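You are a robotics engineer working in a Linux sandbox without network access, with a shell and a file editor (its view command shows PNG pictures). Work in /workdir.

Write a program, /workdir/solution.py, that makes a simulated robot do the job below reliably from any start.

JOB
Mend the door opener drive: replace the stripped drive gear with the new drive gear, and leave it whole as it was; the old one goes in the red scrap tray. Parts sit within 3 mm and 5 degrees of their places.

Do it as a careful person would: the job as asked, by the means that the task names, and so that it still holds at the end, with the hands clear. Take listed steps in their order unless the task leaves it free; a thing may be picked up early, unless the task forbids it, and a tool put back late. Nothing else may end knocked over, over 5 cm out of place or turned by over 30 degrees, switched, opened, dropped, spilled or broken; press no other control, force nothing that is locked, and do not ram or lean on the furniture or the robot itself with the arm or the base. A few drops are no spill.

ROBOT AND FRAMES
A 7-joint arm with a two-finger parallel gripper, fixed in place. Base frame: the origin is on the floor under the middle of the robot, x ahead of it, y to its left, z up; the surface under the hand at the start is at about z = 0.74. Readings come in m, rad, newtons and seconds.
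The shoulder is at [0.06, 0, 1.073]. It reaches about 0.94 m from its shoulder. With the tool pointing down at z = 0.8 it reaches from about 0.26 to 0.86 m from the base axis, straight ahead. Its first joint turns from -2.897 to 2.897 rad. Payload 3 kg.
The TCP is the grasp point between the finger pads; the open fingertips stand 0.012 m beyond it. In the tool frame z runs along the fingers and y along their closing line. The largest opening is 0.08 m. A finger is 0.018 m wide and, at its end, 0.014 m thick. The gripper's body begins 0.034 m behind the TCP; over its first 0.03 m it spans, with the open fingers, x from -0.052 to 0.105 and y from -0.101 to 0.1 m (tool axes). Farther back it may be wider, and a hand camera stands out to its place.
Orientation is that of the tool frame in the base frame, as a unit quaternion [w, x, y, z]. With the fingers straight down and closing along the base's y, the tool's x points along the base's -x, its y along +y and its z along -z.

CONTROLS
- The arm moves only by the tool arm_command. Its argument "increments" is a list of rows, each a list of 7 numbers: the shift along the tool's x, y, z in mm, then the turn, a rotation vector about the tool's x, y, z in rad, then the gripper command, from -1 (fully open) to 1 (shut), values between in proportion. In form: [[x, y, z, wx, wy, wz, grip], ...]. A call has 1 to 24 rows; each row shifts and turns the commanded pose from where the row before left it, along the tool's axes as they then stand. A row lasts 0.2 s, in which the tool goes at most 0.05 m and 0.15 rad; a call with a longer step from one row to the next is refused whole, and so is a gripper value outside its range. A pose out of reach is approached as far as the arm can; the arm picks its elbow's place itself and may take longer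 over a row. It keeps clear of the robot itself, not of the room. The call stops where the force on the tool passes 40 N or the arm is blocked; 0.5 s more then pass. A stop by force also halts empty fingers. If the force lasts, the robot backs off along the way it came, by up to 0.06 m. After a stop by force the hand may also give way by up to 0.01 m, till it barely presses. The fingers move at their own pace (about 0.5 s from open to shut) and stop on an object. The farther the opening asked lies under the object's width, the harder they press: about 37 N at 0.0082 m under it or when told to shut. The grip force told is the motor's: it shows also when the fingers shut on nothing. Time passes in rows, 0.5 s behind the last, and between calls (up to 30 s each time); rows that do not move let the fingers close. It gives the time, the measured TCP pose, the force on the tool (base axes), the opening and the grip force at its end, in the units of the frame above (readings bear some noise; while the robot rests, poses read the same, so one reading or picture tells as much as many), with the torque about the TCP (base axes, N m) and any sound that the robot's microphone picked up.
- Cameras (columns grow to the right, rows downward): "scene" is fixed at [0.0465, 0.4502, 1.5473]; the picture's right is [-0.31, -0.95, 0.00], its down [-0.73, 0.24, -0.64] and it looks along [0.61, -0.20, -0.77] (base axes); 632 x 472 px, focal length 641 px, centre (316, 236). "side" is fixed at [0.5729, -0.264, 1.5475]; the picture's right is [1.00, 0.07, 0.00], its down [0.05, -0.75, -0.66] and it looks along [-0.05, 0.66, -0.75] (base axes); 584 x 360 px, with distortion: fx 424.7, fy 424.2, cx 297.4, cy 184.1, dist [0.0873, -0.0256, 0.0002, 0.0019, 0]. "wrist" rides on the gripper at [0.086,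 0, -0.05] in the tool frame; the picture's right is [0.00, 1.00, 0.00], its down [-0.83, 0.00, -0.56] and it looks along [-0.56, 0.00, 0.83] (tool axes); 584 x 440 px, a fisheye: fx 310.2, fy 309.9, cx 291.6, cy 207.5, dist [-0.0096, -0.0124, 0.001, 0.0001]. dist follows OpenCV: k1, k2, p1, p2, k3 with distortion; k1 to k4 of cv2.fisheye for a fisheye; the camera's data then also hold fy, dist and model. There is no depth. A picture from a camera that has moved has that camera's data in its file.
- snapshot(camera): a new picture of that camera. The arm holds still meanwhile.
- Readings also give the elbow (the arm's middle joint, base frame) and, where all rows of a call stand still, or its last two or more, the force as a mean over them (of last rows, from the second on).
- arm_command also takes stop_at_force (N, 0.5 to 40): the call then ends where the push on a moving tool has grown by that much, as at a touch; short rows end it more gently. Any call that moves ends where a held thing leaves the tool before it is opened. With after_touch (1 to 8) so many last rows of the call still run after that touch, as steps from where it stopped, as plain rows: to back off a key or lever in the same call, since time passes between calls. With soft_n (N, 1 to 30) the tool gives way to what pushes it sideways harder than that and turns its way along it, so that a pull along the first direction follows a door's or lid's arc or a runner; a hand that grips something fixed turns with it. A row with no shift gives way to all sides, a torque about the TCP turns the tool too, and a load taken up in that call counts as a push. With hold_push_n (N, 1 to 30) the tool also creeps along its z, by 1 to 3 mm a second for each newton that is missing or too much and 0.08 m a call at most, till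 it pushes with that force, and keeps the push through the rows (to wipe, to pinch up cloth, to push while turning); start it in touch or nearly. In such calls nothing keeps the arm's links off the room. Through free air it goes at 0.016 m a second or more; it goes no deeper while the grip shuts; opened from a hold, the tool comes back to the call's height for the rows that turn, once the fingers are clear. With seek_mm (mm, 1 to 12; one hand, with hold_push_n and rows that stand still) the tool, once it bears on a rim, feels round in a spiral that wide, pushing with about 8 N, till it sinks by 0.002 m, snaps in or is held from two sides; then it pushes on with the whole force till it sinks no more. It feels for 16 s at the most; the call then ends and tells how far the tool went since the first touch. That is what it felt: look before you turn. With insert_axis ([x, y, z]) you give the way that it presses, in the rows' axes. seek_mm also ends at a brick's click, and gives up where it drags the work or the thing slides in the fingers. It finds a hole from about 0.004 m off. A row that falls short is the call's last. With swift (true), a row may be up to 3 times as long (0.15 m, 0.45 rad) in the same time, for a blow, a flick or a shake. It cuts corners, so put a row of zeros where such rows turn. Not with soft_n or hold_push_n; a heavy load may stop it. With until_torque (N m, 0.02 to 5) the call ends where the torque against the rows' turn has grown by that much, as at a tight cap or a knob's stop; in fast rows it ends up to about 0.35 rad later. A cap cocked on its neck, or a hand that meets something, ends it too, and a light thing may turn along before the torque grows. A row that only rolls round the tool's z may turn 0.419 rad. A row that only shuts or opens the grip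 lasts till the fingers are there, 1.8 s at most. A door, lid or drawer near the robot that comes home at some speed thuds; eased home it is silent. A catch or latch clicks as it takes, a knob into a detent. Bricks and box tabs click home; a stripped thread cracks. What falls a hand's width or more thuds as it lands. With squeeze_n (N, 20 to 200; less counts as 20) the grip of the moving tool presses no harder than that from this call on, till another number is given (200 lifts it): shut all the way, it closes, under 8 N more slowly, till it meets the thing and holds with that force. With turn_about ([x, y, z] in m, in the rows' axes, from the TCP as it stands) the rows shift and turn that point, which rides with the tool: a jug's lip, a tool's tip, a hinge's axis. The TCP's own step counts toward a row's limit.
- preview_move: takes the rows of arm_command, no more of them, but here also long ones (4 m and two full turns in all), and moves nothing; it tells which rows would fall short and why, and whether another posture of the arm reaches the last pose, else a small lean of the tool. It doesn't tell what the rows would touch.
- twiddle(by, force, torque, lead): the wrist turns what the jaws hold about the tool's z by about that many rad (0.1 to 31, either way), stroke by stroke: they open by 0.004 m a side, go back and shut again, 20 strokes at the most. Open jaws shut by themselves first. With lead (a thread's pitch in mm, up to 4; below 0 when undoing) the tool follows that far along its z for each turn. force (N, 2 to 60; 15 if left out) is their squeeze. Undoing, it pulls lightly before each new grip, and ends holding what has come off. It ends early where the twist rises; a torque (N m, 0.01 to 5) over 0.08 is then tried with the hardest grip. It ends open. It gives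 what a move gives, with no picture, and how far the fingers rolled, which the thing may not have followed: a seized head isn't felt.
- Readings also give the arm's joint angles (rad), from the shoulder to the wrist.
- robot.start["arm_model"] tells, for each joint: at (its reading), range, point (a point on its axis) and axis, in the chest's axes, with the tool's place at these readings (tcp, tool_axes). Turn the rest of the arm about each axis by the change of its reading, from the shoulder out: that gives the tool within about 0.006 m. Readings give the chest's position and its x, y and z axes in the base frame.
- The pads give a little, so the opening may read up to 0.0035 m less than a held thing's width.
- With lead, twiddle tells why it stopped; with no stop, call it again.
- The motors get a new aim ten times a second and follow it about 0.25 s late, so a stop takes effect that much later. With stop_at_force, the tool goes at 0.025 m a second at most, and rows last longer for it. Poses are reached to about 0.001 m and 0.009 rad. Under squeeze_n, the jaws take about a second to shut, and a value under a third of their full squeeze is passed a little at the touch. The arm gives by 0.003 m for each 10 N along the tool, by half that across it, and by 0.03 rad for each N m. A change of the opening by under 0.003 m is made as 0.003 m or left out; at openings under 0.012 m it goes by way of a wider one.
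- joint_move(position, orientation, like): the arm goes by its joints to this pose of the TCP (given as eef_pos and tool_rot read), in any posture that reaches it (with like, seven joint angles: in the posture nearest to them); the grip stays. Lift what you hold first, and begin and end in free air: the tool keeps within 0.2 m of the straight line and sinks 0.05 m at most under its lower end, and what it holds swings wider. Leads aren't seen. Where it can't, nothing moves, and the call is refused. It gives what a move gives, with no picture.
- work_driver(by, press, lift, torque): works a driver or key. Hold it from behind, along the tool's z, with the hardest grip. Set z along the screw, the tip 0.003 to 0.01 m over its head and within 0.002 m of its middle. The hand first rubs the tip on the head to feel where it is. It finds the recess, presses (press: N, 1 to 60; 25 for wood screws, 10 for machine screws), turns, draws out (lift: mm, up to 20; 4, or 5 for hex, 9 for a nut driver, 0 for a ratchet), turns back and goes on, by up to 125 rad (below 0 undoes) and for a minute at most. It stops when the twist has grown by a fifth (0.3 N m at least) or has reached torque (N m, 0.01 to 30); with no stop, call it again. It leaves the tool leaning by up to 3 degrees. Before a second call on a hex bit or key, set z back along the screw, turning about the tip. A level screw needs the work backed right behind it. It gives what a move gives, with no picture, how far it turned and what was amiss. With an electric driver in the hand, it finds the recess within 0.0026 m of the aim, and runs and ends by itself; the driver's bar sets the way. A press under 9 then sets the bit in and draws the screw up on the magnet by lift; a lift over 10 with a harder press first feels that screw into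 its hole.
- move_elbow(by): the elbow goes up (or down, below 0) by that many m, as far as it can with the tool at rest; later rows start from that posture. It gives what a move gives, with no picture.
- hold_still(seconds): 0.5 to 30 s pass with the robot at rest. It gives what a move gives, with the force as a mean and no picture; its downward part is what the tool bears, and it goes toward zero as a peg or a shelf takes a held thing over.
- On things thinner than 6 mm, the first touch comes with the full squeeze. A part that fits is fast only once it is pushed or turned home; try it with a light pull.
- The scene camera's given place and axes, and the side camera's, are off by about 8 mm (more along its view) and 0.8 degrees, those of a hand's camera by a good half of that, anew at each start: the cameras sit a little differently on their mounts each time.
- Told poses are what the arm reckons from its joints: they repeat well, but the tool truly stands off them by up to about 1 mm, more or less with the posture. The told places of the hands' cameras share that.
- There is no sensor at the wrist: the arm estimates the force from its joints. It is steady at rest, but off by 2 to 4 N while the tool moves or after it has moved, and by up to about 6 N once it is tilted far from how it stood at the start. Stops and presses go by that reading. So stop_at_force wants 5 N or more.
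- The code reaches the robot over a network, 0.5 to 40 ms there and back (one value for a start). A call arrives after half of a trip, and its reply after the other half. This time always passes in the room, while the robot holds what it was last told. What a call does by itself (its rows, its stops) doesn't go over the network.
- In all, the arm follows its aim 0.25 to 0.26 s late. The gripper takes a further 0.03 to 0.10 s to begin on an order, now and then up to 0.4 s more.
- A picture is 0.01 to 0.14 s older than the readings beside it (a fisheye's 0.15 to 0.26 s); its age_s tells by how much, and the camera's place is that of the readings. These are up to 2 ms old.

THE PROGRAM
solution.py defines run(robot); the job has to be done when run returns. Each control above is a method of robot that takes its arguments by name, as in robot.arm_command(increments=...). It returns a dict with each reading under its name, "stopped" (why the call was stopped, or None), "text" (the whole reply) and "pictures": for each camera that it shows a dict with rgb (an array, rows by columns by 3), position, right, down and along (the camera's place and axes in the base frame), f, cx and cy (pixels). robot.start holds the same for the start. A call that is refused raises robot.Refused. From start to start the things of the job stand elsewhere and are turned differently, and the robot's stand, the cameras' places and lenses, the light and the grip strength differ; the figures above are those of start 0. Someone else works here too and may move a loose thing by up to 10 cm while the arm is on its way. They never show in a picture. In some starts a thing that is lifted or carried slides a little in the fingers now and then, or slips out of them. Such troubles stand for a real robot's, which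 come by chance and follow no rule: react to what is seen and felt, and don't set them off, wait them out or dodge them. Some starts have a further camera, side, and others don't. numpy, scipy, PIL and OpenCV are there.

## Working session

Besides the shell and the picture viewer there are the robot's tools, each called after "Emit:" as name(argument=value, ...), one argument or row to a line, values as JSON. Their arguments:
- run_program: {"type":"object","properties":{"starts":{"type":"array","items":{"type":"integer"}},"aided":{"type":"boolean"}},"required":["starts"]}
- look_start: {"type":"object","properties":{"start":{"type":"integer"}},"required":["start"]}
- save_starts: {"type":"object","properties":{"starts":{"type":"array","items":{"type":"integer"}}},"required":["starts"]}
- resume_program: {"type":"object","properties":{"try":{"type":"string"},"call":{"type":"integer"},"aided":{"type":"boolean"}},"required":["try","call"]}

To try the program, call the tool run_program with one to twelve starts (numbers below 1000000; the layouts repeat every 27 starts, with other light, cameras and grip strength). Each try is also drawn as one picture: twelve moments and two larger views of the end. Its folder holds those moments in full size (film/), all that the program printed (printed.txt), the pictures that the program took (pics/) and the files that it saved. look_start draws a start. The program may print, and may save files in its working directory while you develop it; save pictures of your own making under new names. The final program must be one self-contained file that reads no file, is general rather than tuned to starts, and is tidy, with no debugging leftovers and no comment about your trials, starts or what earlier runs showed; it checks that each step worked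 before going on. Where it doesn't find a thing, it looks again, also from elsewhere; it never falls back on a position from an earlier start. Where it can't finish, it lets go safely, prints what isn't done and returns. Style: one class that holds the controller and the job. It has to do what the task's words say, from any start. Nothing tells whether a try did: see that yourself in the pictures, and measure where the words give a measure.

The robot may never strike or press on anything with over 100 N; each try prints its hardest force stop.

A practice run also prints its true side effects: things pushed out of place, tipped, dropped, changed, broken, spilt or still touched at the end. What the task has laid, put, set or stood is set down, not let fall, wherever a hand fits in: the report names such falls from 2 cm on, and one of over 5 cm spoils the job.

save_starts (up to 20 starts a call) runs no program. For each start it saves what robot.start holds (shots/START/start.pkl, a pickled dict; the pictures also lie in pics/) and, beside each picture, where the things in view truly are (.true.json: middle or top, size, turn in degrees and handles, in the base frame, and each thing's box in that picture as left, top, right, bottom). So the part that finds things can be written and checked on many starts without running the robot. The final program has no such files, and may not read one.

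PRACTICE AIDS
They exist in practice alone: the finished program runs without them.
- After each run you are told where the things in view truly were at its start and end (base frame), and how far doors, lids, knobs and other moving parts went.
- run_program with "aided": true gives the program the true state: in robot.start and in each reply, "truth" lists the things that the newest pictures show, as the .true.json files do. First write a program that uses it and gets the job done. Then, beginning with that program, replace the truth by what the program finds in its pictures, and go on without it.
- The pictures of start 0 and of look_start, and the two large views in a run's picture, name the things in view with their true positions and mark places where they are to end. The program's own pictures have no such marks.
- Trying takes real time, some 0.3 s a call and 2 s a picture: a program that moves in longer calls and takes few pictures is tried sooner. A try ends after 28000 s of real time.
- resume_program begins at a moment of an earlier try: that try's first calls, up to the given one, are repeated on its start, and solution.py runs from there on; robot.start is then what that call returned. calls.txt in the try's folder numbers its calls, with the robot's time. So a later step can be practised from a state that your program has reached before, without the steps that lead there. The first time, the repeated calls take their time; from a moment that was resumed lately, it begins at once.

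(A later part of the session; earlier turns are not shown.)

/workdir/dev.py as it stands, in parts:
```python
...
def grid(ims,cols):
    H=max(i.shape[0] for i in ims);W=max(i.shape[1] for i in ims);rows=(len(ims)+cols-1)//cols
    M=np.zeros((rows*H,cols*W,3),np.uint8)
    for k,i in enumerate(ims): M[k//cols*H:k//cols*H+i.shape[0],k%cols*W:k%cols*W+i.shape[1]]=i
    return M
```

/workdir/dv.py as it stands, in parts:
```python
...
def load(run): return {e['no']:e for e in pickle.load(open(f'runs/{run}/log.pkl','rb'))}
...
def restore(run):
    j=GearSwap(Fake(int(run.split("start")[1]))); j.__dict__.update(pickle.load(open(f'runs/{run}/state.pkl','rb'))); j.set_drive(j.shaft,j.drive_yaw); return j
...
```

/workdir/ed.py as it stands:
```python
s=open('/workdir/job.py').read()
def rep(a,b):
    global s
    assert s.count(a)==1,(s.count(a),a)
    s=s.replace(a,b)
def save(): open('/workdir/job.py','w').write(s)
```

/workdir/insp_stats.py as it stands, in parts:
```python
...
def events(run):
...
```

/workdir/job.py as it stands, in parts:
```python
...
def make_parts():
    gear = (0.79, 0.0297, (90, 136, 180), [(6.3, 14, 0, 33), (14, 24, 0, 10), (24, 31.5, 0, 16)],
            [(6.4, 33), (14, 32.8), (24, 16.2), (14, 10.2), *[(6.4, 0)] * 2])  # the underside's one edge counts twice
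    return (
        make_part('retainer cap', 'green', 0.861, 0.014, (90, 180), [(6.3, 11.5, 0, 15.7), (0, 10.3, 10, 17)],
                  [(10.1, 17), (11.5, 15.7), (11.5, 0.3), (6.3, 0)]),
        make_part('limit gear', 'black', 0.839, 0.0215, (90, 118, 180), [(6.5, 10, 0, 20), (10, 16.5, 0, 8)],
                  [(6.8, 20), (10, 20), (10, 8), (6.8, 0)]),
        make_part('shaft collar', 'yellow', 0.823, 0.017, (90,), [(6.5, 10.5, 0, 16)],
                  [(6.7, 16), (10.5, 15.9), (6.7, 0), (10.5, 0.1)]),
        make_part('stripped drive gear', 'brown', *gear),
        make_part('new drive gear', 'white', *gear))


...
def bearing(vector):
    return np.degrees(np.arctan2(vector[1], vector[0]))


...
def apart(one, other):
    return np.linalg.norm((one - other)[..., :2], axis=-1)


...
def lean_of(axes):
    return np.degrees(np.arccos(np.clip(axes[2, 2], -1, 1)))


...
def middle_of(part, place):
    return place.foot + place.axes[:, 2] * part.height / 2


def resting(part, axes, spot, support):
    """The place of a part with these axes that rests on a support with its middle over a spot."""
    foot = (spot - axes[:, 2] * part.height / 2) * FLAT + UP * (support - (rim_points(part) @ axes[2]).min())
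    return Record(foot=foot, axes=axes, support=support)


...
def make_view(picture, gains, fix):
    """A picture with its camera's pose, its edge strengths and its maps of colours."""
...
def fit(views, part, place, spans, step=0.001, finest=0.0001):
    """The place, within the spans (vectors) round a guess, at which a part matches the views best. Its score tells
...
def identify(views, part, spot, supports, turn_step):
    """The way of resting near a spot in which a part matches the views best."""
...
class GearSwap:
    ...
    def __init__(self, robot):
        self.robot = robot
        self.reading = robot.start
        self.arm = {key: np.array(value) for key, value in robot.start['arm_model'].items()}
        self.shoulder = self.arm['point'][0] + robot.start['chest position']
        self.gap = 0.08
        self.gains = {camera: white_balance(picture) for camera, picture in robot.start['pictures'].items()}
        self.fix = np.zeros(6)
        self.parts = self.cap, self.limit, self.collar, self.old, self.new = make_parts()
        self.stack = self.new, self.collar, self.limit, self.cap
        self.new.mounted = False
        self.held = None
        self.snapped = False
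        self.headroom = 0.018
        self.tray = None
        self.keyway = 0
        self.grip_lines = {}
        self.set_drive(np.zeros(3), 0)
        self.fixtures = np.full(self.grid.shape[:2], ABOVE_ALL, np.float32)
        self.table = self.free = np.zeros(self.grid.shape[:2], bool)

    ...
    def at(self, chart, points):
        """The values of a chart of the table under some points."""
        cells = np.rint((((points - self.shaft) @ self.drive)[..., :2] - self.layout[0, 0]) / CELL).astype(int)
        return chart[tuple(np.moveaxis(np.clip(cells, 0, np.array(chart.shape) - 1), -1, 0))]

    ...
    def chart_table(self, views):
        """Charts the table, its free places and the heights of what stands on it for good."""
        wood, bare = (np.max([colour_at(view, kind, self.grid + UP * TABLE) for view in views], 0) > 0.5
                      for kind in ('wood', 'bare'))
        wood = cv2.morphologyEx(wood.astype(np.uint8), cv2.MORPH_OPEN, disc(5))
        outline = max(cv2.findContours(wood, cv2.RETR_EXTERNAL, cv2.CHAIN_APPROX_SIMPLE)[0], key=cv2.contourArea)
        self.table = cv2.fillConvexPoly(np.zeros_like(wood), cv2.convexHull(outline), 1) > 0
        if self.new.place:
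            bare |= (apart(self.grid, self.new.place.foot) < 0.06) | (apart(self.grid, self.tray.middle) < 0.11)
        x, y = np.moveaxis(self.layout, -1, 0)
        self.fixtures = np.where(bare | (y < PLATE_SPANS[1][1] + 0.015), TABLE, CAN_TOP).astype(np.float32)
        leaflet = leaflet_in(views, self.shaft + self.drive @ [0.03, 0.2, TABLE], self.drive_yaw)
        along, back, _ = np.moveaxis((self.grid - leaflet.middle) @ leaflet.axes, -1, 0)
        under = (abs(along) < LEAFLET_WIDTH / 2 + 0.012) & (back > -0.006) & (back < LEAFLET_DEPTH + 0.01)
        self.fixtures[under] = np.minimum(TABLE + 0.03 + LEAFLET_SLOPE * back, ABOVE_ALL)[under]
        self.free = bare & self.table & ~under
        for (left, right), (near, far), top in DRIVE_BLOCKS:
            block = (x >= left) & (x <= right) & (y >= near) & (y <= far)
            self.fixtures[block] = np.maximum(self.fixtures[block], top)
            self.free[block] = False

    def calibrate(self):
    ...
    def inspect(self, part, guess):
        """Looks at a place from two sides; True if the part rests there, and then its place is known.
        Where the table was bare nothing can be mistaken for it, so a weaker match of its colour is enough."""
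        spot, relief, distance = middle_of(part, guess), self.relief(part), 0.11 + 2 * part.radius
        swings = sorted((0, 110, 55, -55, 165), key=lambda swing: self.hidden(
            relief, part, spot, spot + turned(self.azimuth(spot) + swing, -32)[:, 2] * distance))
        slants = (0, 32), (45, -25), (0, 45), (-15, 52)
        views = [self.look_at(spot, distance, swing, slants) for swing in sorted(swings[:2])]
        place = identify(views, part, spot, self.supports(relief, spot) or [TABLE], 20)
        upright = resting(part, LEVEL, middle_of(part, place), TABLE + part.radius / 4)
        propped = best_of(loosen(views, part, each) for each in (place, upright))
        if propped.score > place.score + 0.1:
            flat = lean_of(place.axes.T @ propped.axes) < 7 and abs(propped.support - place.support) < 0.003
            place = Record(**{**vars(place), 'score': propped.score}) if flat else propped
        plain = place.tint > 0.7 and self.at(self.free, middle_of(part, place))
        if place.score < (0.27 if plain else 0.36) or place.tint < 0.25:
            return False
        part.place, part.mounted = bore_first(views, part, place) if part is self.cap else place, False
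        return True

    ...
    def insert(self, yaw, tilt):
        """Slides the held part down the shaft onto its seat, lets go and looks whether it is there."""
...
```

View /workdir/m1016.png

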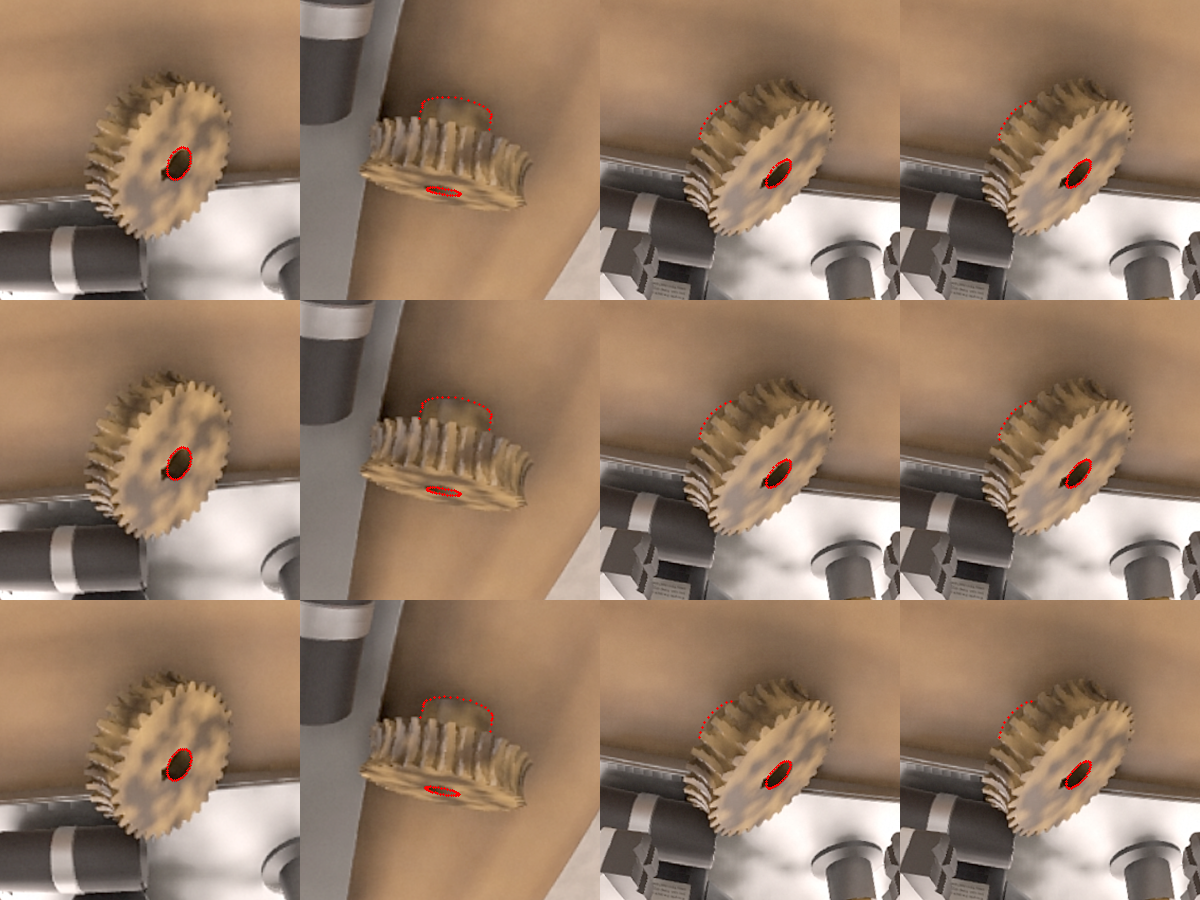

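Emit:
resume_program(
  try="040_start1016",
  call=103,
  aided=true,
)

```text
start 1016: the program ran to its end; ended at 632 s after 149 calls; force stops 0; side effects: none; picture: runs/044_start1016/film.png
truly, at the start (base frame, m): new drive gear middle [0.295, 0.553, 0.756], turned -148.0 degrees; shaft collar middle [0.46, 0.431, 0.831], turned -45.0 degrees; limit gear middle [0.46, 0.431, 0.849], turned -45.0 degrees; retainer cap middle [0.46, 0.431, 0.869], turned -45.0 degrees; stripped drive gear middle [0.46, 0.431, 0.806], turned -135.0 degrees; red scrap tray top [0.598, 0.199, 0.744], turned -68.0 degrees; scrap tray middle [0.598, 0.199, 0.754], turned -68.0 degrees
truly, at the end (base frame, m): new drive gear middle [0.295, 0.553, 0.756], turned -148.0 degrees; shaft collar middle [0.326, 0.637, 0.748], turned -46.0 degrees; limit gear middle [0.439, 0.591, 0.75], turned -45.0 degrees; retainer cap middle [0.382, 0.603, 0.748], turned -46.0 degrees; stripped drive gear middle [0.449, 0.314, 0.761], turned -48.0 degrees; red scrap tray top [0.598, 0.199, 0.744], turned -68.0 degrees; leaflet middle [0.742, 0.528, 0.873], turned -30.0 degrees
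Stopped: the stripped drive gear is lost. Not done: scrap th
```

```bash
cd /workdir; grep -v "travel\|look_at\|arm \|snap\|> identify\|> loosen" runs/044_start1016/trace.txt | cut -c1-210 | head -70
```

```text
> persist(remove, retainer cap)
  > take_stock(False)
    > find(stripped drive gear)
      > sightings(view3, stripped drive gear)
        < identify = P([ 0.8383 -0.1374  0.7735] lean 136 brg 90 sup 0.740 sc 0.27)
        < identify = P([0.4477 0.3063 0.7735] lean 136 brg 97 sup 0.740 sc 0.37)
        < identify = P([0.319  0.6069 0.7735] lean 136 brg -14 sup 0.740 sc 0.30)
        < identify = P([0.293  0.5056 0.7735] lean 136 brg -110 sup 0.740 sc 0.23)
        < identify = P([0.5493 0.138  0.7715] lean 90 brg -135 sup 0.740 sc 0.16)
      < sightings = (P([ 0.8383 -0.1374  0.7735] lean 136 brg 90 sup 0.740 sc 0.27), P([0.4477 0.3063 0.7735] lean 136 brg 97 sup 0.740 sc 0.37), P([0.319  0.6069 0.7735] lean 136 brg -14 sup 0.740 sc 0.30), P(
      > inspect(stripped drive gear, P([0.4477 0.3063 0.7735] lean 136 brg 97 sup 0.740 sc 0.37))
        < identify = P([0.441  0.3224 0.7735] lean 136 brg -46 sup 0.740 sc 0.34)
        < loosen = P([0.4407 0.3226 0.7728] lean 140 brg -47 sup 0.740 sc 0.35)
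        < loosen = P([0.4404 0.323  0.7358] lean 17 brg -67 sup 0.740 sc 0.23) [1.4s]
      < inspect = True [3.9s]
    < find = True [5.4s]
  > remove(retainer cap)
  < remove = True
> persist(remove, limit gear)
  > take_stock(False)
  > remove(limit gear)
  < remove = True
> persist(remove, shaft collar)
  > take_stock(False)
  > remove(shaft collar)
  < remove = True
> persist(scrap, stripped drive gear)
  > take_stock(False)
  > scrap(stripped drive gear)
    > find_tray()
      > tray_in(view9, arr)
      < tray_in = tray([0.595  0.1982 0.768 ] 112 0.90)
    > pick_up(stripped drive gear, <lambda>)
      > choose_grip(stripped drive gear, ((0, -46, 0), (1, -46, 20), (1, -46, -20), (2, -46, 40), (1.5, -46, -30), (2.5, -46, 50)))
      > make_room(stripped drive gear)
        > choose_grip(stripped drive gear, ((0, -46, 0), (0.5, -46, 20), (0.5, -46, -20), (1, -46, 40), (0.75, -46, -30), (1.25, -46, 50)), 0)
        < choose_grip = (44, 0, 0.07243)
        > approach(stripped drive gear, 44, 0, 0.07243)
          > still_there(stripped drive gear, view11)
            fit P([0.433  0.318  0.7735] lean 136 brg -46 sup 0.740 sc 0.28)
          < still_there = False
        ! approach: RuntimeError('the stripped drive gear is not where it was')
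      ! make_room: RuntimeError('the stripped drive gear is not where it was')
    ! pick_up: RuntimeError('the stripped drive gear is not where it was')
  ! scrap: RuntimeError('the stripped drive gear is not where it was')
  PRINT Trying again: the stripped drive gear is not where it was.
  > take_stock(True)
    > find(stripped drive gear)
      > sightings(view14, stripped drive gear)
        < identify = P([0.4415 0.3225 0.7735] lean 136 brg -52 sup 0.740 sc 0.36)
        < identify = P([0.3311 0.623  0.7735] lean 136 brg -122 sup 0.740 sc 0.29)
        < identify = P([0.5371 0.1519 0.7715] lean 90 brg -135 sup 0.740 sc 0.16)
        < identify = P([0.2785 0.4977 0.7715] lean 90 brg 58 sup 0.740 sc 0.18)
        < identify = P([0.3762 0.3948 0.7715] lean 90 brg 52 sup 0.740 sc 0.19)
      < sightings = (P([0.4415 0.3225 0.7735] lean 136 brg -52 sup 0.740 sc 0.36), P([0.3311 0.623  0.7735] lean 136 brg -122 sup 0.740 sc 0.29)) [1.1s]
      > inspect(stripped drive gear, P([0.4415 0.3225 0.7735] lean 136 brg -52 sup 0.740 sc 0.36))
        < identify = P([0.4361 0.3202 0.7735] lean 136 brg -34 sup 0.740 sc 0.34)
        < loosen = P([0.4412 0.3222 0.7737] lean 141 brg -48 sup 0.740 sc 0.36)
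        < loosen = P([0.4443 0.3217 0.7318] lean 12 brg -30 sup 0.740 sc 0.23) [1.2s]
      < inspect = False [3.7s]
      > inspect(stripped drive gear, P([0.3311 0.623  0.7735] lean 136 brg -122 sup 0.740 sc 0.29))
        < identify = P([0.3236 0.6323 0.7735] lean 136 brg -109 sup 0.740 sc 0.16)
        < loosen = P([0.3177 0.6485 0.749 ] lean 120 brg -61 sup 0.740 sc 0.26)
        < loosen = P([0.3241 0.6328 0.7208] lean 12 brg 46 sup 0.740 sc 0.18) [1.3s]
      < inspect = False [3.8s]
      > sightings(view25, stripped drive gear)
        < identify = P([0.4424 0.3206 0.773 ] lean 180 brg 0 sup 0.740 sc 0.35)
        < identify = P([0.3219 0.6255 0.7735] lean 136 brg -38 sup 0.740 sc 0.30)
        < identify = P([0.5154 0.1479 0.7715] lean 90 brg 20 sup 0.740 sc 0.21)
        < identify = P([0.4396 0.5782 0.74  ] lean 0 brg 0 sup 0.740 sc 0.22)
```

```bash
cd /workdir; cat > s1016d.py <<'E'
from dv import *
from insp_stats import events
run='044_start1016'
j=restore(run); log=load(run); true=np.array([.449,.314,.761])
ev=[e for e in events(run) if apart(e[2][0],true)<.03]; print(len(ev),len(events(run)))
W={n:make_view(log[n]['pic'],j.gains['wrist'],j.fix) for e in ev for n in e[1]}; W[11]=make_view(log[11]['pic'],j.gains['wrist'],j.fix)
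part=make_parts()[3]; base=part.circles[:-1].copy()
for extra in (1,2,3):
    part.circles=np.vstack([base]+[base[-1:]]*extra); print('extra',extra); out=[]
    for name,snaps,(spot,sup),res in ev:
        place=identify([W[n] for n in snaps],part,spot,sup,20); q=fit([W[11]],part,place,LEVEL[:2]*.008)
        out.append(f'e{apart(middle_of(part,place),true)*1000:.1f} L{lean_of(place.axes):.0f} b{bearing(place.axes[:,2]):.0f} s{place.score:.2f} | {apart(middle_of(part,q),true)*1000:.1f} {q.score:.2f}')
    print('\n'.join('  '+o for o in out))
E
python s1016d.py
```

```text
7 23
extra 1
  e0.2 L136 b-46 s0.36 | 0.8 0.30
  e0.4 L136 b-46 s0.36 | 0.8 0.30
  e0.1 L136 b-46 s0.36 | 0.7 0.30
  e0.3 L136 b-46 s0.36 | 0.8 0.30
  e2.9 L136 b-32 s0.33 | 6.5 0.27
  e0.2 L136 b-46 s0.37 | 0.7 0.30
  e0.3 L136 b-46 s0.38 | 0.8 0.30
extra 2
  e0.2 L136 b-49 s0.39 | 0.6 0.34
  e0.4 L136 b-46 s0.39 | 0.7 0.35
  e0.2 L136 b-49 s0.39 | 0.7 0.34
  e0.3 L136 b-46 s0.38 | 0.7 0.35
  e1.2 L136 b-32 s0.33 | 3.2 0.30
  e0.2 L136 b-46 s0.39 | 0.7 0.35
  e0.3 L136 b-46 s0.41 | 0.7 0.35
extra 3
  e0.2 L136 b-49 s0.43 | 0.6 0.39
  e0.3 L136 b-46 s0.42 | 0.7 0.40
  e0.2 L136 b-49 s0.42 | 0.7 0.39
  e0.5 L136 b-46 s0.41 | 0.7 0.40
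  e9.5 L136 b-169 s0.21 | 16.6 0.21
  e0.4 L136 b-46 s0.42 | 0.7 0.40
  e0.5 L136 b-46 s0.45 | 0.7 0.40
```

```bash
cd /workdir; python - <<'E'
from ed import *
rep("""*[(6.4, 0)] * 2])  # the underside's one edge counts twice""","""*[(6.4, 0)] * 3])  # the underside's only edge weighs more""")
rep("""        self.table = self.free = np.zeros(self.grid.shape[:2], bool)""","""        self.table = self.bare = self.free = np.zeros(self.grid.shape[:2], bool)""")
rep("""        self.free = bare & self.table & ~under
""","""        self.bare = bare & self.table & ~under
""")
rep("""            self.free[block] = False
""","""            self.bare[block] = False
        self.free = self.bare.copy()
""")
rep("""self.at(self.free, middle_of(part, place))""","""self.at(self.bare, middle_of(part, place))""")
save()
E
awk 'length>120' job.py
cat > solution.py <<'E'
import sys; sys.path.insert(0,'/workdir')
import numpy as np, tracer, job
def hook(j):
    j.parts=j.cap,j.limit,j.collar,j.old,j.new=job.make_parts(); j.stack=j.new,j.collar,j.limit,j.cap; j.bare=j.free.copy()
    for part,xy in ((j.new,(.295,.553)),(j.collar,(.326,.637)),(j.limit,(.439,.591)),(j.cap,(.382,.603))):
        part.place=job.resting(part,j.drive,np.array([*xy,0]),job.TABLE); part.mounted=False
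    j.old.place=None; j.old.mounted=False; j.old.fell=True; j.old.seen=j.tcp; j.snapped=False
    j.run()
def run(robot): tracer.run(robot,hook,state='042_start1016')
E
time OMP_NUM_THREADS=1 OPENBLAS_NUM_THREADS=1 python insp_stats2.py
python - <<'E'
import pickle
rows=pickle.load(open('/workdir/insp_stats2.pkl','rb')); old={r[:2]:r for r in pickle.load(open('/workdir/insp_stats.pkl','rb'))}
f=lambda r:print(f'{r[0]} #{r[1]} {r[2][:8]} sc{r[3]:.2f} ({old[r[:2]][3]:.2f}) t{r[4]:.2f} L{r[5]:.0f} ({old[r[:2]][5]:.0f}) e{r[6]*1000:.0f} best{r[7]:.2f} ({old[r[:2]][7]:.2f}) t{r[8]:.2f} free {r[10]:d}{r[11]:d}')
print('TRUE')
for r in sorted(rows,key=lambda r:(r[2],r[7])):
    if r[6]<.012 and (r[7]<.45 or round(r[5])!=round(old[r[:2]][5])): f(r)
print('FALSE')
for r in sorted(rows,key=lambda r:(r[2],r[7])):
    if r[6]>=.012 and 'drive' in r[2] and (r[7]>.28 or (r[10] or r[11]) and max(r[4],r[8])>.5): f(r)
E
```

```text
227
TRUE
036_start217 #127 new driv sc0.35 (0.35) t0.81 L0 (0) e1 best0.35 (0.35) t0.81 free 11
036_start217 #137 new driv sc0.35 (0.35) t0.80 L0 (0) e1 best0.36 (0.36) t0.81 free 11
036_start217 #149 new driv sc0.37 (0.37) t0.81 L0 (0) e1 best0.37 (0.37) t0.81 free 11
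028_start57 #100 stripped sc0.40 (0.39) t0.85 L90 (90) e1 best0.40 (0.40) t0.85 free 11
035_start207 #85 stripped sc0.42 (0.42) t0.79 L0 (0) e1 best0.42 (0.42) t0.79 free 11
035_start207 #104 stripped sc0.42 (0.42) t0.77 L0 (0) e1 best0.43 (0.43) t0.78 free 11
FALSE
038_start307 #228 new driv sc0.17 (0.18) t0.76 L136 (136) e1486 best0.28 (0.22) t0.90 free 00
026_start48 #77 new driv sc0.22 (0.20) t0.87 L90 (90) e235 best0.28 (0.24) t0.95 free 00
038_start307 #152 new driv sc0.25 (0.22) t0.85 L90 (90) e1485 best0.28 (0.24) t0.98 free 00
032_start57 #35 new driv sc0.18 (0.20) t0.87 L90 (136) e69 best0.29 (0.25) t0.86 free 00
026_start48 #192 new driv sc0.21 (0.20) t0.82 L90 (136) e345 best0.29 (0.23) t0.95 free 00
026_start48 #221 new driv sc0.22 (0.20) t0.89 L90 (90) e227 best0.29 (0.25) t0.97 free 00
032_start57 #114 new driv sc0.23 (0.24) t0.79 L136 (136) e75 best0.29 (0.28) t0.88 free 00
026_start48 #52 new driv sc0.21 (0.17) t0.94 L90 (90) e248 best0.29 (0.23) t0.93 free 00
026_start48 #196 new driv sc0.21 (0.17) t0.92 L90 (90) e248 best0.29 (0.23) t0.91 free 00
038_start307 #202 new driv sc0.26 (0.22) t0.84 L90 (90) e1446 best0.30 (0.23) t0.95 free 00
036_start217 #131 new driv sc0.26 (0.19) t0.86 L90 (180) e255 best0.30 (0.20) t0.93 free 00
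028_start55 #222 new driv sc0.15 (0.15) t0.78 L180 (180) e1841 best0.31 (0.24) t0.98 free 00
028_start55 #193 new driv sc0.16 (0.14) t0.87 L180 (180) e1845 best0.32 (0.26) t0.97 free 00
038_start307 #216 new driv sc0.10 (0.09) t0.58 L90 (90) e1414 best0.32 (0.23) t0.70 free 00
028_start55 #235 new driv sc0.21 (0.19) t0.90 L90 (90) e1528 best0.32 (0.26) t0.95 free 00
026_start48 #48 new driv sc0.19 (0.21) t0.77 L90 (136) e326 best0.33 (0.21) t0.90 free 00
028_start57 #214 new driv sc0.27 (0.25) t0.83 L136 (136) e12 best0.49 (0.48) t0.92 free 11
028_start56 #111 stripped sc0.29 (0.30) t0.76 L136 (136) e15 best0.55 (0.55) t0.80 free 11
028_start56 #167 stripped sc0.32 (0.32) t0.82 L136 (136) e14 best0.56 (0.56) t0.80 free 11
028_start56 #96 stripped sc0.33 (0.31) t0.81 L136 (136) e14 best0.56 (0.56) t0.81 free 11
028_start56 #191 stripped sc0.26 (0.24) t0.75 L136 (136) e19 best0.58 (0.56) t0.80 free 11
028_start56 #179 stripped sc0.31 (0.32) t0.81 L136 (136) e14 best0.58 (0.58) t0.81 free 11
028_start56 #90 stripped sc0.34 (0.33) t0.83 L136 (136) e14 best0.63 (0.65) t0.83 free 11
029_start56 #10 stripped sc0.35 (0.33) t0.84 L136 (136) e14 best0.65 (0.66) t0.83 free 11
real	5m18.589s
user	9m23.097s
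sys	0m4.019s
```

Emit:
resume_program(
  try="040_start1016",
  call=103,
  aided=true,
)

```text
start 1016: the program ran to its end; ended at 607 s after 201 calls; force stops 2, the hardest at 44 N; side effects: none; picture: runs/045_start1016/film.png
truly, at the start (base frame, m): new drive gear middle [0.295, 0.553, 0.756], turned -148.0 degrees; shaft collar middle [0.46, 0.431, 0.831], turned -45.0 degrees; limit gear middle [0.46, 0.431, 0.849], turned -45.0 degrees; retainer cap middle [0.46, 0.431, 0.869], turned -45.0 degrees; stripped drive gear middle [0.46, 0.431, 0.806], turned -135.0 degrees; red scrap tray top [0.598, 0.199, 0.744], turned -68.0 degrees; scrap tray middle [0.598, 0.199, 0.754], turned -68.0 degrees
truly, at the end (base frame, m): new drive gear middle [0.459, 0.432, 0.806], turned -135.0 degrees; shaft collar middle [0.46, 0.431, 0.831], turned -17.0 degrees; limit gear middle [0.459, 0.432, 0.849], turned -45.0 degrees; retainer cap middle [0.46, 0.431, 0.869], turned -45.0 degrees; stripped drive gear middle [0.597, 0.218, 0.775], turned 41.0 degrees; red scrap tray top [0.598, 0.199, 0.744], turned -68.0 degrees; scrap tray middle [0.598, 0.199, 0.754], turned -68.0 degrees; leaflet middle [0.742, 0.528, 0.873], turned -30.0 degrees
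The drive is mended and the stripped gear is in the scrap tr
```

```bash
cd /workdir; python tr.py '045*' | cut -c1-600; grep -v "look_at\|snap\|> identify\|> loosen" runs/045_start1016/trace.txt | cut -c1-230 | sed -n 30,135p; grep -n "passed its" runs/045_start1016/trace.txt | cut -c1-200
```

```text
045_start1016 
  remove:retainer@ find insp+@7(0.441 0.323 L136 740 0.38) 
  scrap:stripped@7 make_room [16: arm was stopped on its way.] [21: Trying again: something is in the way of the stripped drive ] insp+@30(0.124 0.718 L136 740 0.30) insp+@64(0.584 0.207 L90 744 0.49) 
  mount:new@66 [78: new slipped] find insp+@85(0.403 0.453 L0 752 0.51) restage 
  mount:shaft@121 [130: collar slipped] find insp+@137(0.337 0.629 L0 740 1.00) 
  check_scrap:stripped@195 [199: DONE] cpu 45
> persist(remove, shaft collar)
  > take_stock(False)
  > remove(shaft collar)
  < remove = True
> persist(scrap, stripped drive gear)
  > take_stock(False)
  > scrap(stripped drive gear)
    > find_tray()
        > travel(([0.6002 0.2004 0.9984], 20.35, 20))
          #8 t=234 arm 24r  -> [0.6002, 0.2008, 0.9977] F[-0.7, -1.4, 1.8] o0.0444  
      > tray_in(view9, arr)
      < tray_in = tray([0.595  0.1982 0.768 ] 112 0.89)
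    > pick_up(stripped drive gear, <lambda>)
      > choose_grip(stripped drive gear, ((0, -46, 0), (1, -46, 20), (1, -46, -20), (2, -46, 40), (1.5, -46, -30), (2.5, -46, 50)))
      > make_room(stripped drive gear)
        > choose_grip(stripped drive gear, ((0, -46, 0), (0.5, -46, 20), (0.5, -46, -20), (1, -46, 40), (0.75, -46, -30), (1.25, -46, 50)), 0)
        < choose_grip = (44, 0, 0.07243)
        > approach(stripped drive gear, 44, 0, 0.07243)
          > travel(([0.4452 0.3187 0.8207], 44, 0))
            #10 t=239 arm 14r  -> [0.4464, 0.3191, 0.82] F[-2.3, -0.2, 1.9] o0.0724  
          > still_there(stripped drive gear, view11)
            fit P([0.4409 0.3228 0.7735] lean 136 brg -46 sup 0.740 sc 0.34)
          < still_there = True
        > grasp(stripped drive gear, 44, 0, 0)
          #12 t=240 arm 4r {'stop_at_force': 10} -> [0.4448, 0.3185, 0.7958] F[-1.0, -0.2, -1.4] o0.0724  
          #13 t=242 arm 7r {'stop_at_force': 8} -> [0.4449, 0.3186, 0.7711] F[-0.3, 0.6, 0.1] o0.0724  
          #14 t=243 arm 1r  -> [0.4448, 0.3188, 0.7726] F[2.0, 0.2, 4.1] o0.0472 stopped in row 1: the force on the tool passed its limit at 40 N (the readings are from after the stop); the commanded pose is now the measured one 
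          #15 t=244 arm 5r  -> [0.4467, 0.3207, 0.7836] F[-2.6, -1.4, 8.9] o0.0304 stopped in row 2: the force on the tool passed its limit at 44 N (the readings are from after the stop); the commanded pose is now the measured one
        > park()
          > put_down(<lambda>)
            > travel(([0.2225 0.6643 0.8126], 171.3, -0.2806), ())
              #16 t=245 arm 24r  -> [0.4467, 0.3212, 0.8117] F[-0.1, -0.1, 1.7] o0.0158 stopped in row 3: the held thing left the tool; the commanded pose is now the measured one 
            ! travel: RuntimeError('the arm was stopped on its way')
          ! put_down: RuntimeError('the arm was stopped on its way')
        ! park: RuntimeError('the arm was stopped on its way')
      ! make_room: RuntimeError('the arm was stopped on its way')
    ! pick_up: RuntimeError('the arm was stopped on its way')
  ! scrap: RuntimeError('the arm was stopped on its way')
  PRINT Trying again: the arm was stopped on its way.
  > park()
    > put_down(<lambda>)
      > travel(([0.2224 0.6643 0.8126], 171.3, -0.08314), ())
        #17 t=251 arm 24r  -> [0.2659, 0.5979, 0.8394] F[0.8, -0.3, -1.0] o0.0158  
        #18 t=254 arm 10r  -> [0.2222, 0.6638, 0.8125] F[1.1, -0.8, 1.6] o0.0157  
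      > set_down(([0.2224 0.6643 0.7726], 171.3, -0.08314), 0.74)
        #19 t=255 arm 4r {'stop_at_force': 6} -> [0.2226, 0.6652, 0.8014] F[-0.6, -1.3, 1.7] o0.0157 stopped in row 3: the force on the tool changed by as much as was asked; the commanded pose now lies on the row's line, as far al
        #20 t=256 arm 18r {'stop_at_force': 6} -> [0.2225, 0.6644, 0.8015] F[0.5, -1.2, 2.0] o0.0157 stopped in row 3: the force on the tool changed by as much as was asked; the commanded pose now lies on the row's line, as far al
        #21 t=258 arm 6r  -> [0.2226, 0.6647, 0.8213] F[-0.5, -0.6, 0.3] o0.0157  
      ! set_down: RuntimeError('something is in the way of the stripped drive gear')
    ! put_down: RuntimeError('something is in the way of the stripped drive gear')
  ! park: RuntimeError('something is in the way of the stripped drive gear')
  PRINT Trying again: something is in the way of the stripped drive gear.
  > park()
    > put_down(<lambda>)
      > travel(([0.1215 0.7208 0.8126], 180.2, -0.106), ())
        #22 t=262 arm 15r  -> [0.1216, 0.7205, 0.8124] F[0.2, -2.0, 0.8] o0.0157  
      > set_down(([0.1215 0.7208 0.7726], 180.2, -0.106), 0.74)
        #23 t=263 arm 4r {'stop_at_force': 6} -> [0.1215, 0.7218, 0.8013] F[-0.4, -0.5, 1.1] o0.0157 stopped in row 4: the force on the tool changed by as much as was asked; the commanded pose now lies on the row's line, as far al
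        #24 t=264 arm 18r {'stop_at_force': 6} -> [0.1215, 0.7221, 0.8012] F[-0.6, -0.9, -0.1] o0.0157 stopped in row 3: the force on the tool changed by as much as was asked; the commanded pose now lies on the row's line, as far 
        > let_go(0.0337)
          #25 t=265 arm 1r  -> [0.1214, 0.7221, 0.8012] F[-0.8, -0.7, -0.5] o0.0337  
          #26 t=267 arm 7r  -> [0.1215, 0.7216, 0.8506] F[-0.5, 1.2, 1.9] o0.0337  
        > inspect(stripped drive gear, P([0.1216 0.7165 0.7735] lean 136 brg 90 sup 0.740 sc -9.00))
            > travel(([0.121  0.7223 0.8583], 85.18, 0))
              #27 t=272 arm 19r  -> [0.1199, 0.7223, 0.8586] F[0.3, -0.5, -0.9] o0.0337  
            > travel(([0.127  0.7295 0.8583], 195.2, 0))
              #29 t=277 arm 21r  -> [0.1277, 0.7299, 0.8588] F[0.0, -1.6, 2.2] o0.0337  
          < identify = P([0.1236 0.7176 0.7735] lean 136 brg 123 sup 0.740 sc 0.30)
          < loosen = P([0.1241 0.715  0.7782] lean 126 brg 107 sup 0.743 sc 0.33) [1.2s]
          < loosen = P([0.1223 0.7223 0.7698] lean 22 brg -159 sup 0.758 sc 0.28) [1.1s]
        < inspect = True [3.9s]
  > take_stock(True)
      > travel(([0.3989 0.6347 0.8297], 61.9, 20))
        #31 t=286 arm 24r  -> [0.3991, 0.6342, 0.8295] F[0.4, -0.4, 1.9] o0.0337  
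        #32 t=286 arm 1r  -> [0.399, 0.6343, 0.8296] F[0.4, -0.2, 2.0] o0.0337  
    > still_there(retainer cap, view33)
      fit P([0.3823 0.603  0.74  ] lean 0 brg 0 sup 0.740 sc 1.00)
    < still_there = True
      > travel(([0.4489 0.6065 0.864 ], 57.33, 0))
        #34 t=289 arm 8r  -> [0.449, 0.6069, 0.8637] F[-0.4, -0.3, 1.4] o0.0337  
    > still_there(limit gear, view35)
      fit P([0.4386 0.5911 0.74  ] lean 0 brg 0 sup 0.740 sc 0.63)
    < still_there = True
      > travel(([0.3398 0.6702 0.8292], 67.34, 20))
        #36 t=292 arm 10r  -> [0.3395, 0.6695, 0.8296] F[-0.6, 0.0, 1.6] o0.0337  
    > still_there(shaft collar, view37)
      fit P([0.3259 0.6367 0.74  ] lean 0 brg 0 sup 0.740 sc 1.03)
    < still_there = True
      > travel(([0.309  0.5861 0.8377], 66.98, 20))
        #38 t=294 arm 8r  -> [0.309, 0.5864, 0.8383] F[0.9, 0.5, -0.4] o0.0337  
    > still_there(new drive gear, view39)
      fit P([0.2957 0.5532 0.74  ] lean 0 brg 0 sup 0.740 sc 0.97)
    < still_there = True
  > scrap(stripped drive gear)
    > find_tray()
        > travel(([0.5994 0.1998 0.9984], 20.32, 20))
          #40 t=300 arm 22r  -> [0.5996, 0.1998, 0.9985] F[1.2, 1.5, 2.7] o0.0337  
      > tray_in(view41, arr)
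      < tray_in = tray([0.5969 0.1989 0.768 ] 112 0.90)
    > pick_up(stripped drive gear, <lambda>)
      > choose_grip(stripped drive gear, ((0, 123, 0), (1, 123, 20), (1, 123, -20), (2, 123, 40), (1.5, 123, -30), (2.5, 123, 50)))
      < choose_grip = (123, 0, 0.079)
      > approach(stripped drive gear, 123, 0, 0.079)
        > travel(([0.1206 0.7222 0.8207], 123, 0))
          #42 t=306 arm 24r  -> [0.1803, 0.6631, 0.8494] F[-0.3, 0.5, 3.5] o0.0792  
          #43 t=308 arm 7r  -> [0.1228, 0.7249, 0.8222] F[-0.5, 0.3, -1.1] o0.0792  
77:          #14 t=243 arm 1r  -> [0.4448, 0.3188, 0.7726] F[2.0, 0.2, 4.1] o0.0472 stopped in row 1: the force on the tool passed its limit at 40 N (the readings are from after the stop); the command
78:          #15 t=244 arm 5r  -> [0.4467, 0.3207, 0.7836] F[-2.6, -1.4, 8.9] o0.0304 stopped in row 2: the force on the tool passed its limit at 44 N (the readings are from after the stop); the comma
```

View /workdir/runs/045_start1016/film.png

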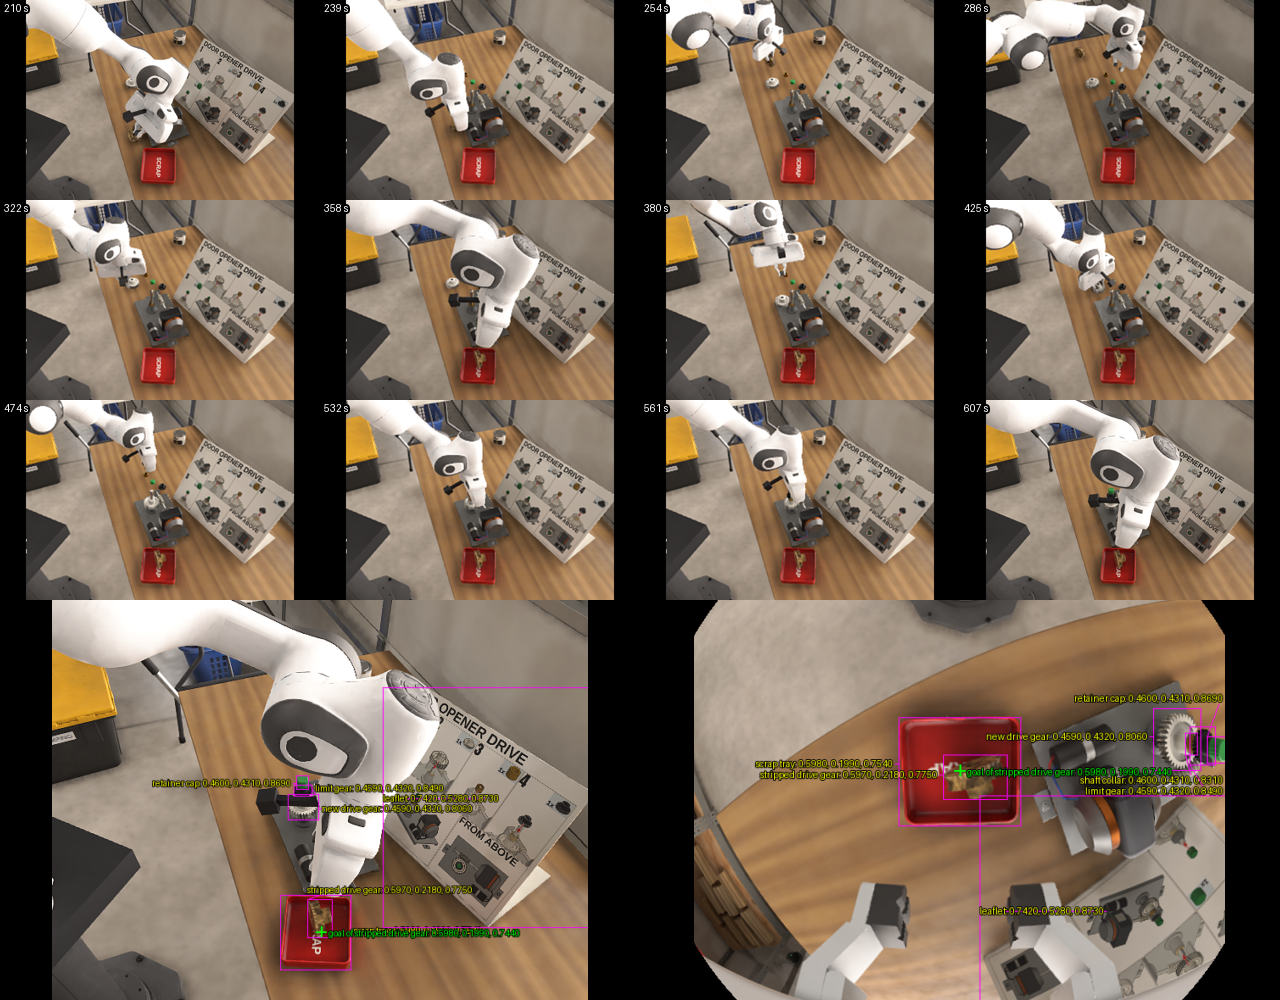

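```bash
cd /workdir; python - <<'E'
from ed import *
rep("""    gear = (0.79, 0.0297, (90, 136, 180), [(6.3, 14, 0, 33), (14, 24, 0, 10), (24, 31.5, 0, 16)],
            [(6.4, 33), (14, 32.8), (24, 16.2), (14, 10.2), *[(6.4, 0)] * 3])  # the underside's only edge weighs more
""",'''    """The parts of the job. The stripped gear is coloured like the table, so its underside's only edge weighs more."""
    gear = 0.79, 0.0297, (90, 136, 180), [(6.3, 14, 0, 33), (14, 24, 0, 10), (24, 31.5, 0, 16)]
    upper, lower = [(6.4, 33), (14, 32.8), (24, 16.2), (14, 10.2)], [(6.4, 0)]
''')
rep("""'brown', *gear),""","""'brown', *gear, upper + 3 * lower),""")
rep("""'white', *gear))""","""'white', *gear, upper + lower))""")
save()
E
awk 'length>120' job.py; diff job_039.py job.py
cat > solution.py <<'E'
import sys; sys.path.insert(0,'/workdir')
import tracer
def run(robot): tracer.run(robot,drop=0.5,most=2,only=('stripped',))
E
```

```text
60,61c60,62
<     gear = (0.79, 0.0297, (90, 136, 180), [(6.3, 14, 0, 33), (14, 24, 0, 10), (24, 31.5, 0, 16)],
<             [(6.4, 33), (14, 32.8), (24, 16.2), (14, 10.2), (6.4, 0)])
---
>     """The parts of the job. The stripped gear is coloured like the table, so its underside's only edge weighs more."""
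>     gear = 0.79, 0.0297, (90, 136, 180), [(6.3, 14, 0, 33), (14, 24, 0, 10), (24, 31.5, 0, 16)]
>     upper, lower = [(6.4, 33), (14, 32.8), (24, 16.2), (14, 10.2)], [(6.4, 0)]
69,70c70,71
<         make_part('stripped drive gear', 'brown', *gear),
<         make_part('new drive gear', 'white', *gear))
---
>         make_part('stripped drive gear', 'brown', *gear, upper + 3 * lower),
>         make_part('new drive gear', 'white', *gear, upper + lower))
326c327
<         place = best_of(attempt(turned(yaw) @ place.axes, middle_of(part, place), place.support, 0.003)
---
>         place = best_of(attempt(turned(yaw) @ place.axes, middle_of(part, place), place.support, part.radius / 4)
452c453
<         self.table = self.free = np.zeros(self.grid.shape[:2], bool)
---
>         self.table = self.bare = self.free = np.zeros(self.grid.shape[:2], bool)
727c728
<         self.free = bare & self.table & ~under
---
>         self.bare = bare & self.table & ~under
731c732,733
<             self.free[block] = False
---
>             self.bare[block] = False
>         self.free = self.bare.copy()
817c819,820
<         """Looks at a place from two sides; True if the part rests there, and then its place is known."""
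---
>         """Looks at a place from two sides; True if the part rests there, and then its place is known.
>         Where the table was bare nothing can be mistaken for it, so a weaker match of its colour is enough."""
829c832,833
<         if place.score < 0.36 or place.tint < 0.25:
---
>         plain = place.tint > 0.7 and self.at(self.bare, middle_of(part, place))
>         if place.score < (0.27 if plain else 0.36) or place.tint < 0.25:
970c974
<                            upright=lean_of(place.axes) < 1)
---
>                            upright=lean_of(place.axes) < 1, early=0)
1038c1042,1043
<         """Lowers the held part until it touches, lets go and looks how it stands."""
---
>         """Lowers the held part until it touches, lets go and looks how it stands. An early touch is an obstacle,
>         unless it came just as early at another spot: then the part hangs lower in the fingers than was thought."""
1042c1047,1048
<         if self.tcp[2] > point[2] + 0.016:
---
>         before, self.held.early = self.held.early, self.tcp[2] - point[2]
>         if self.held.early > 0.016 and abs(self.held.early - before) > 0.004:
```

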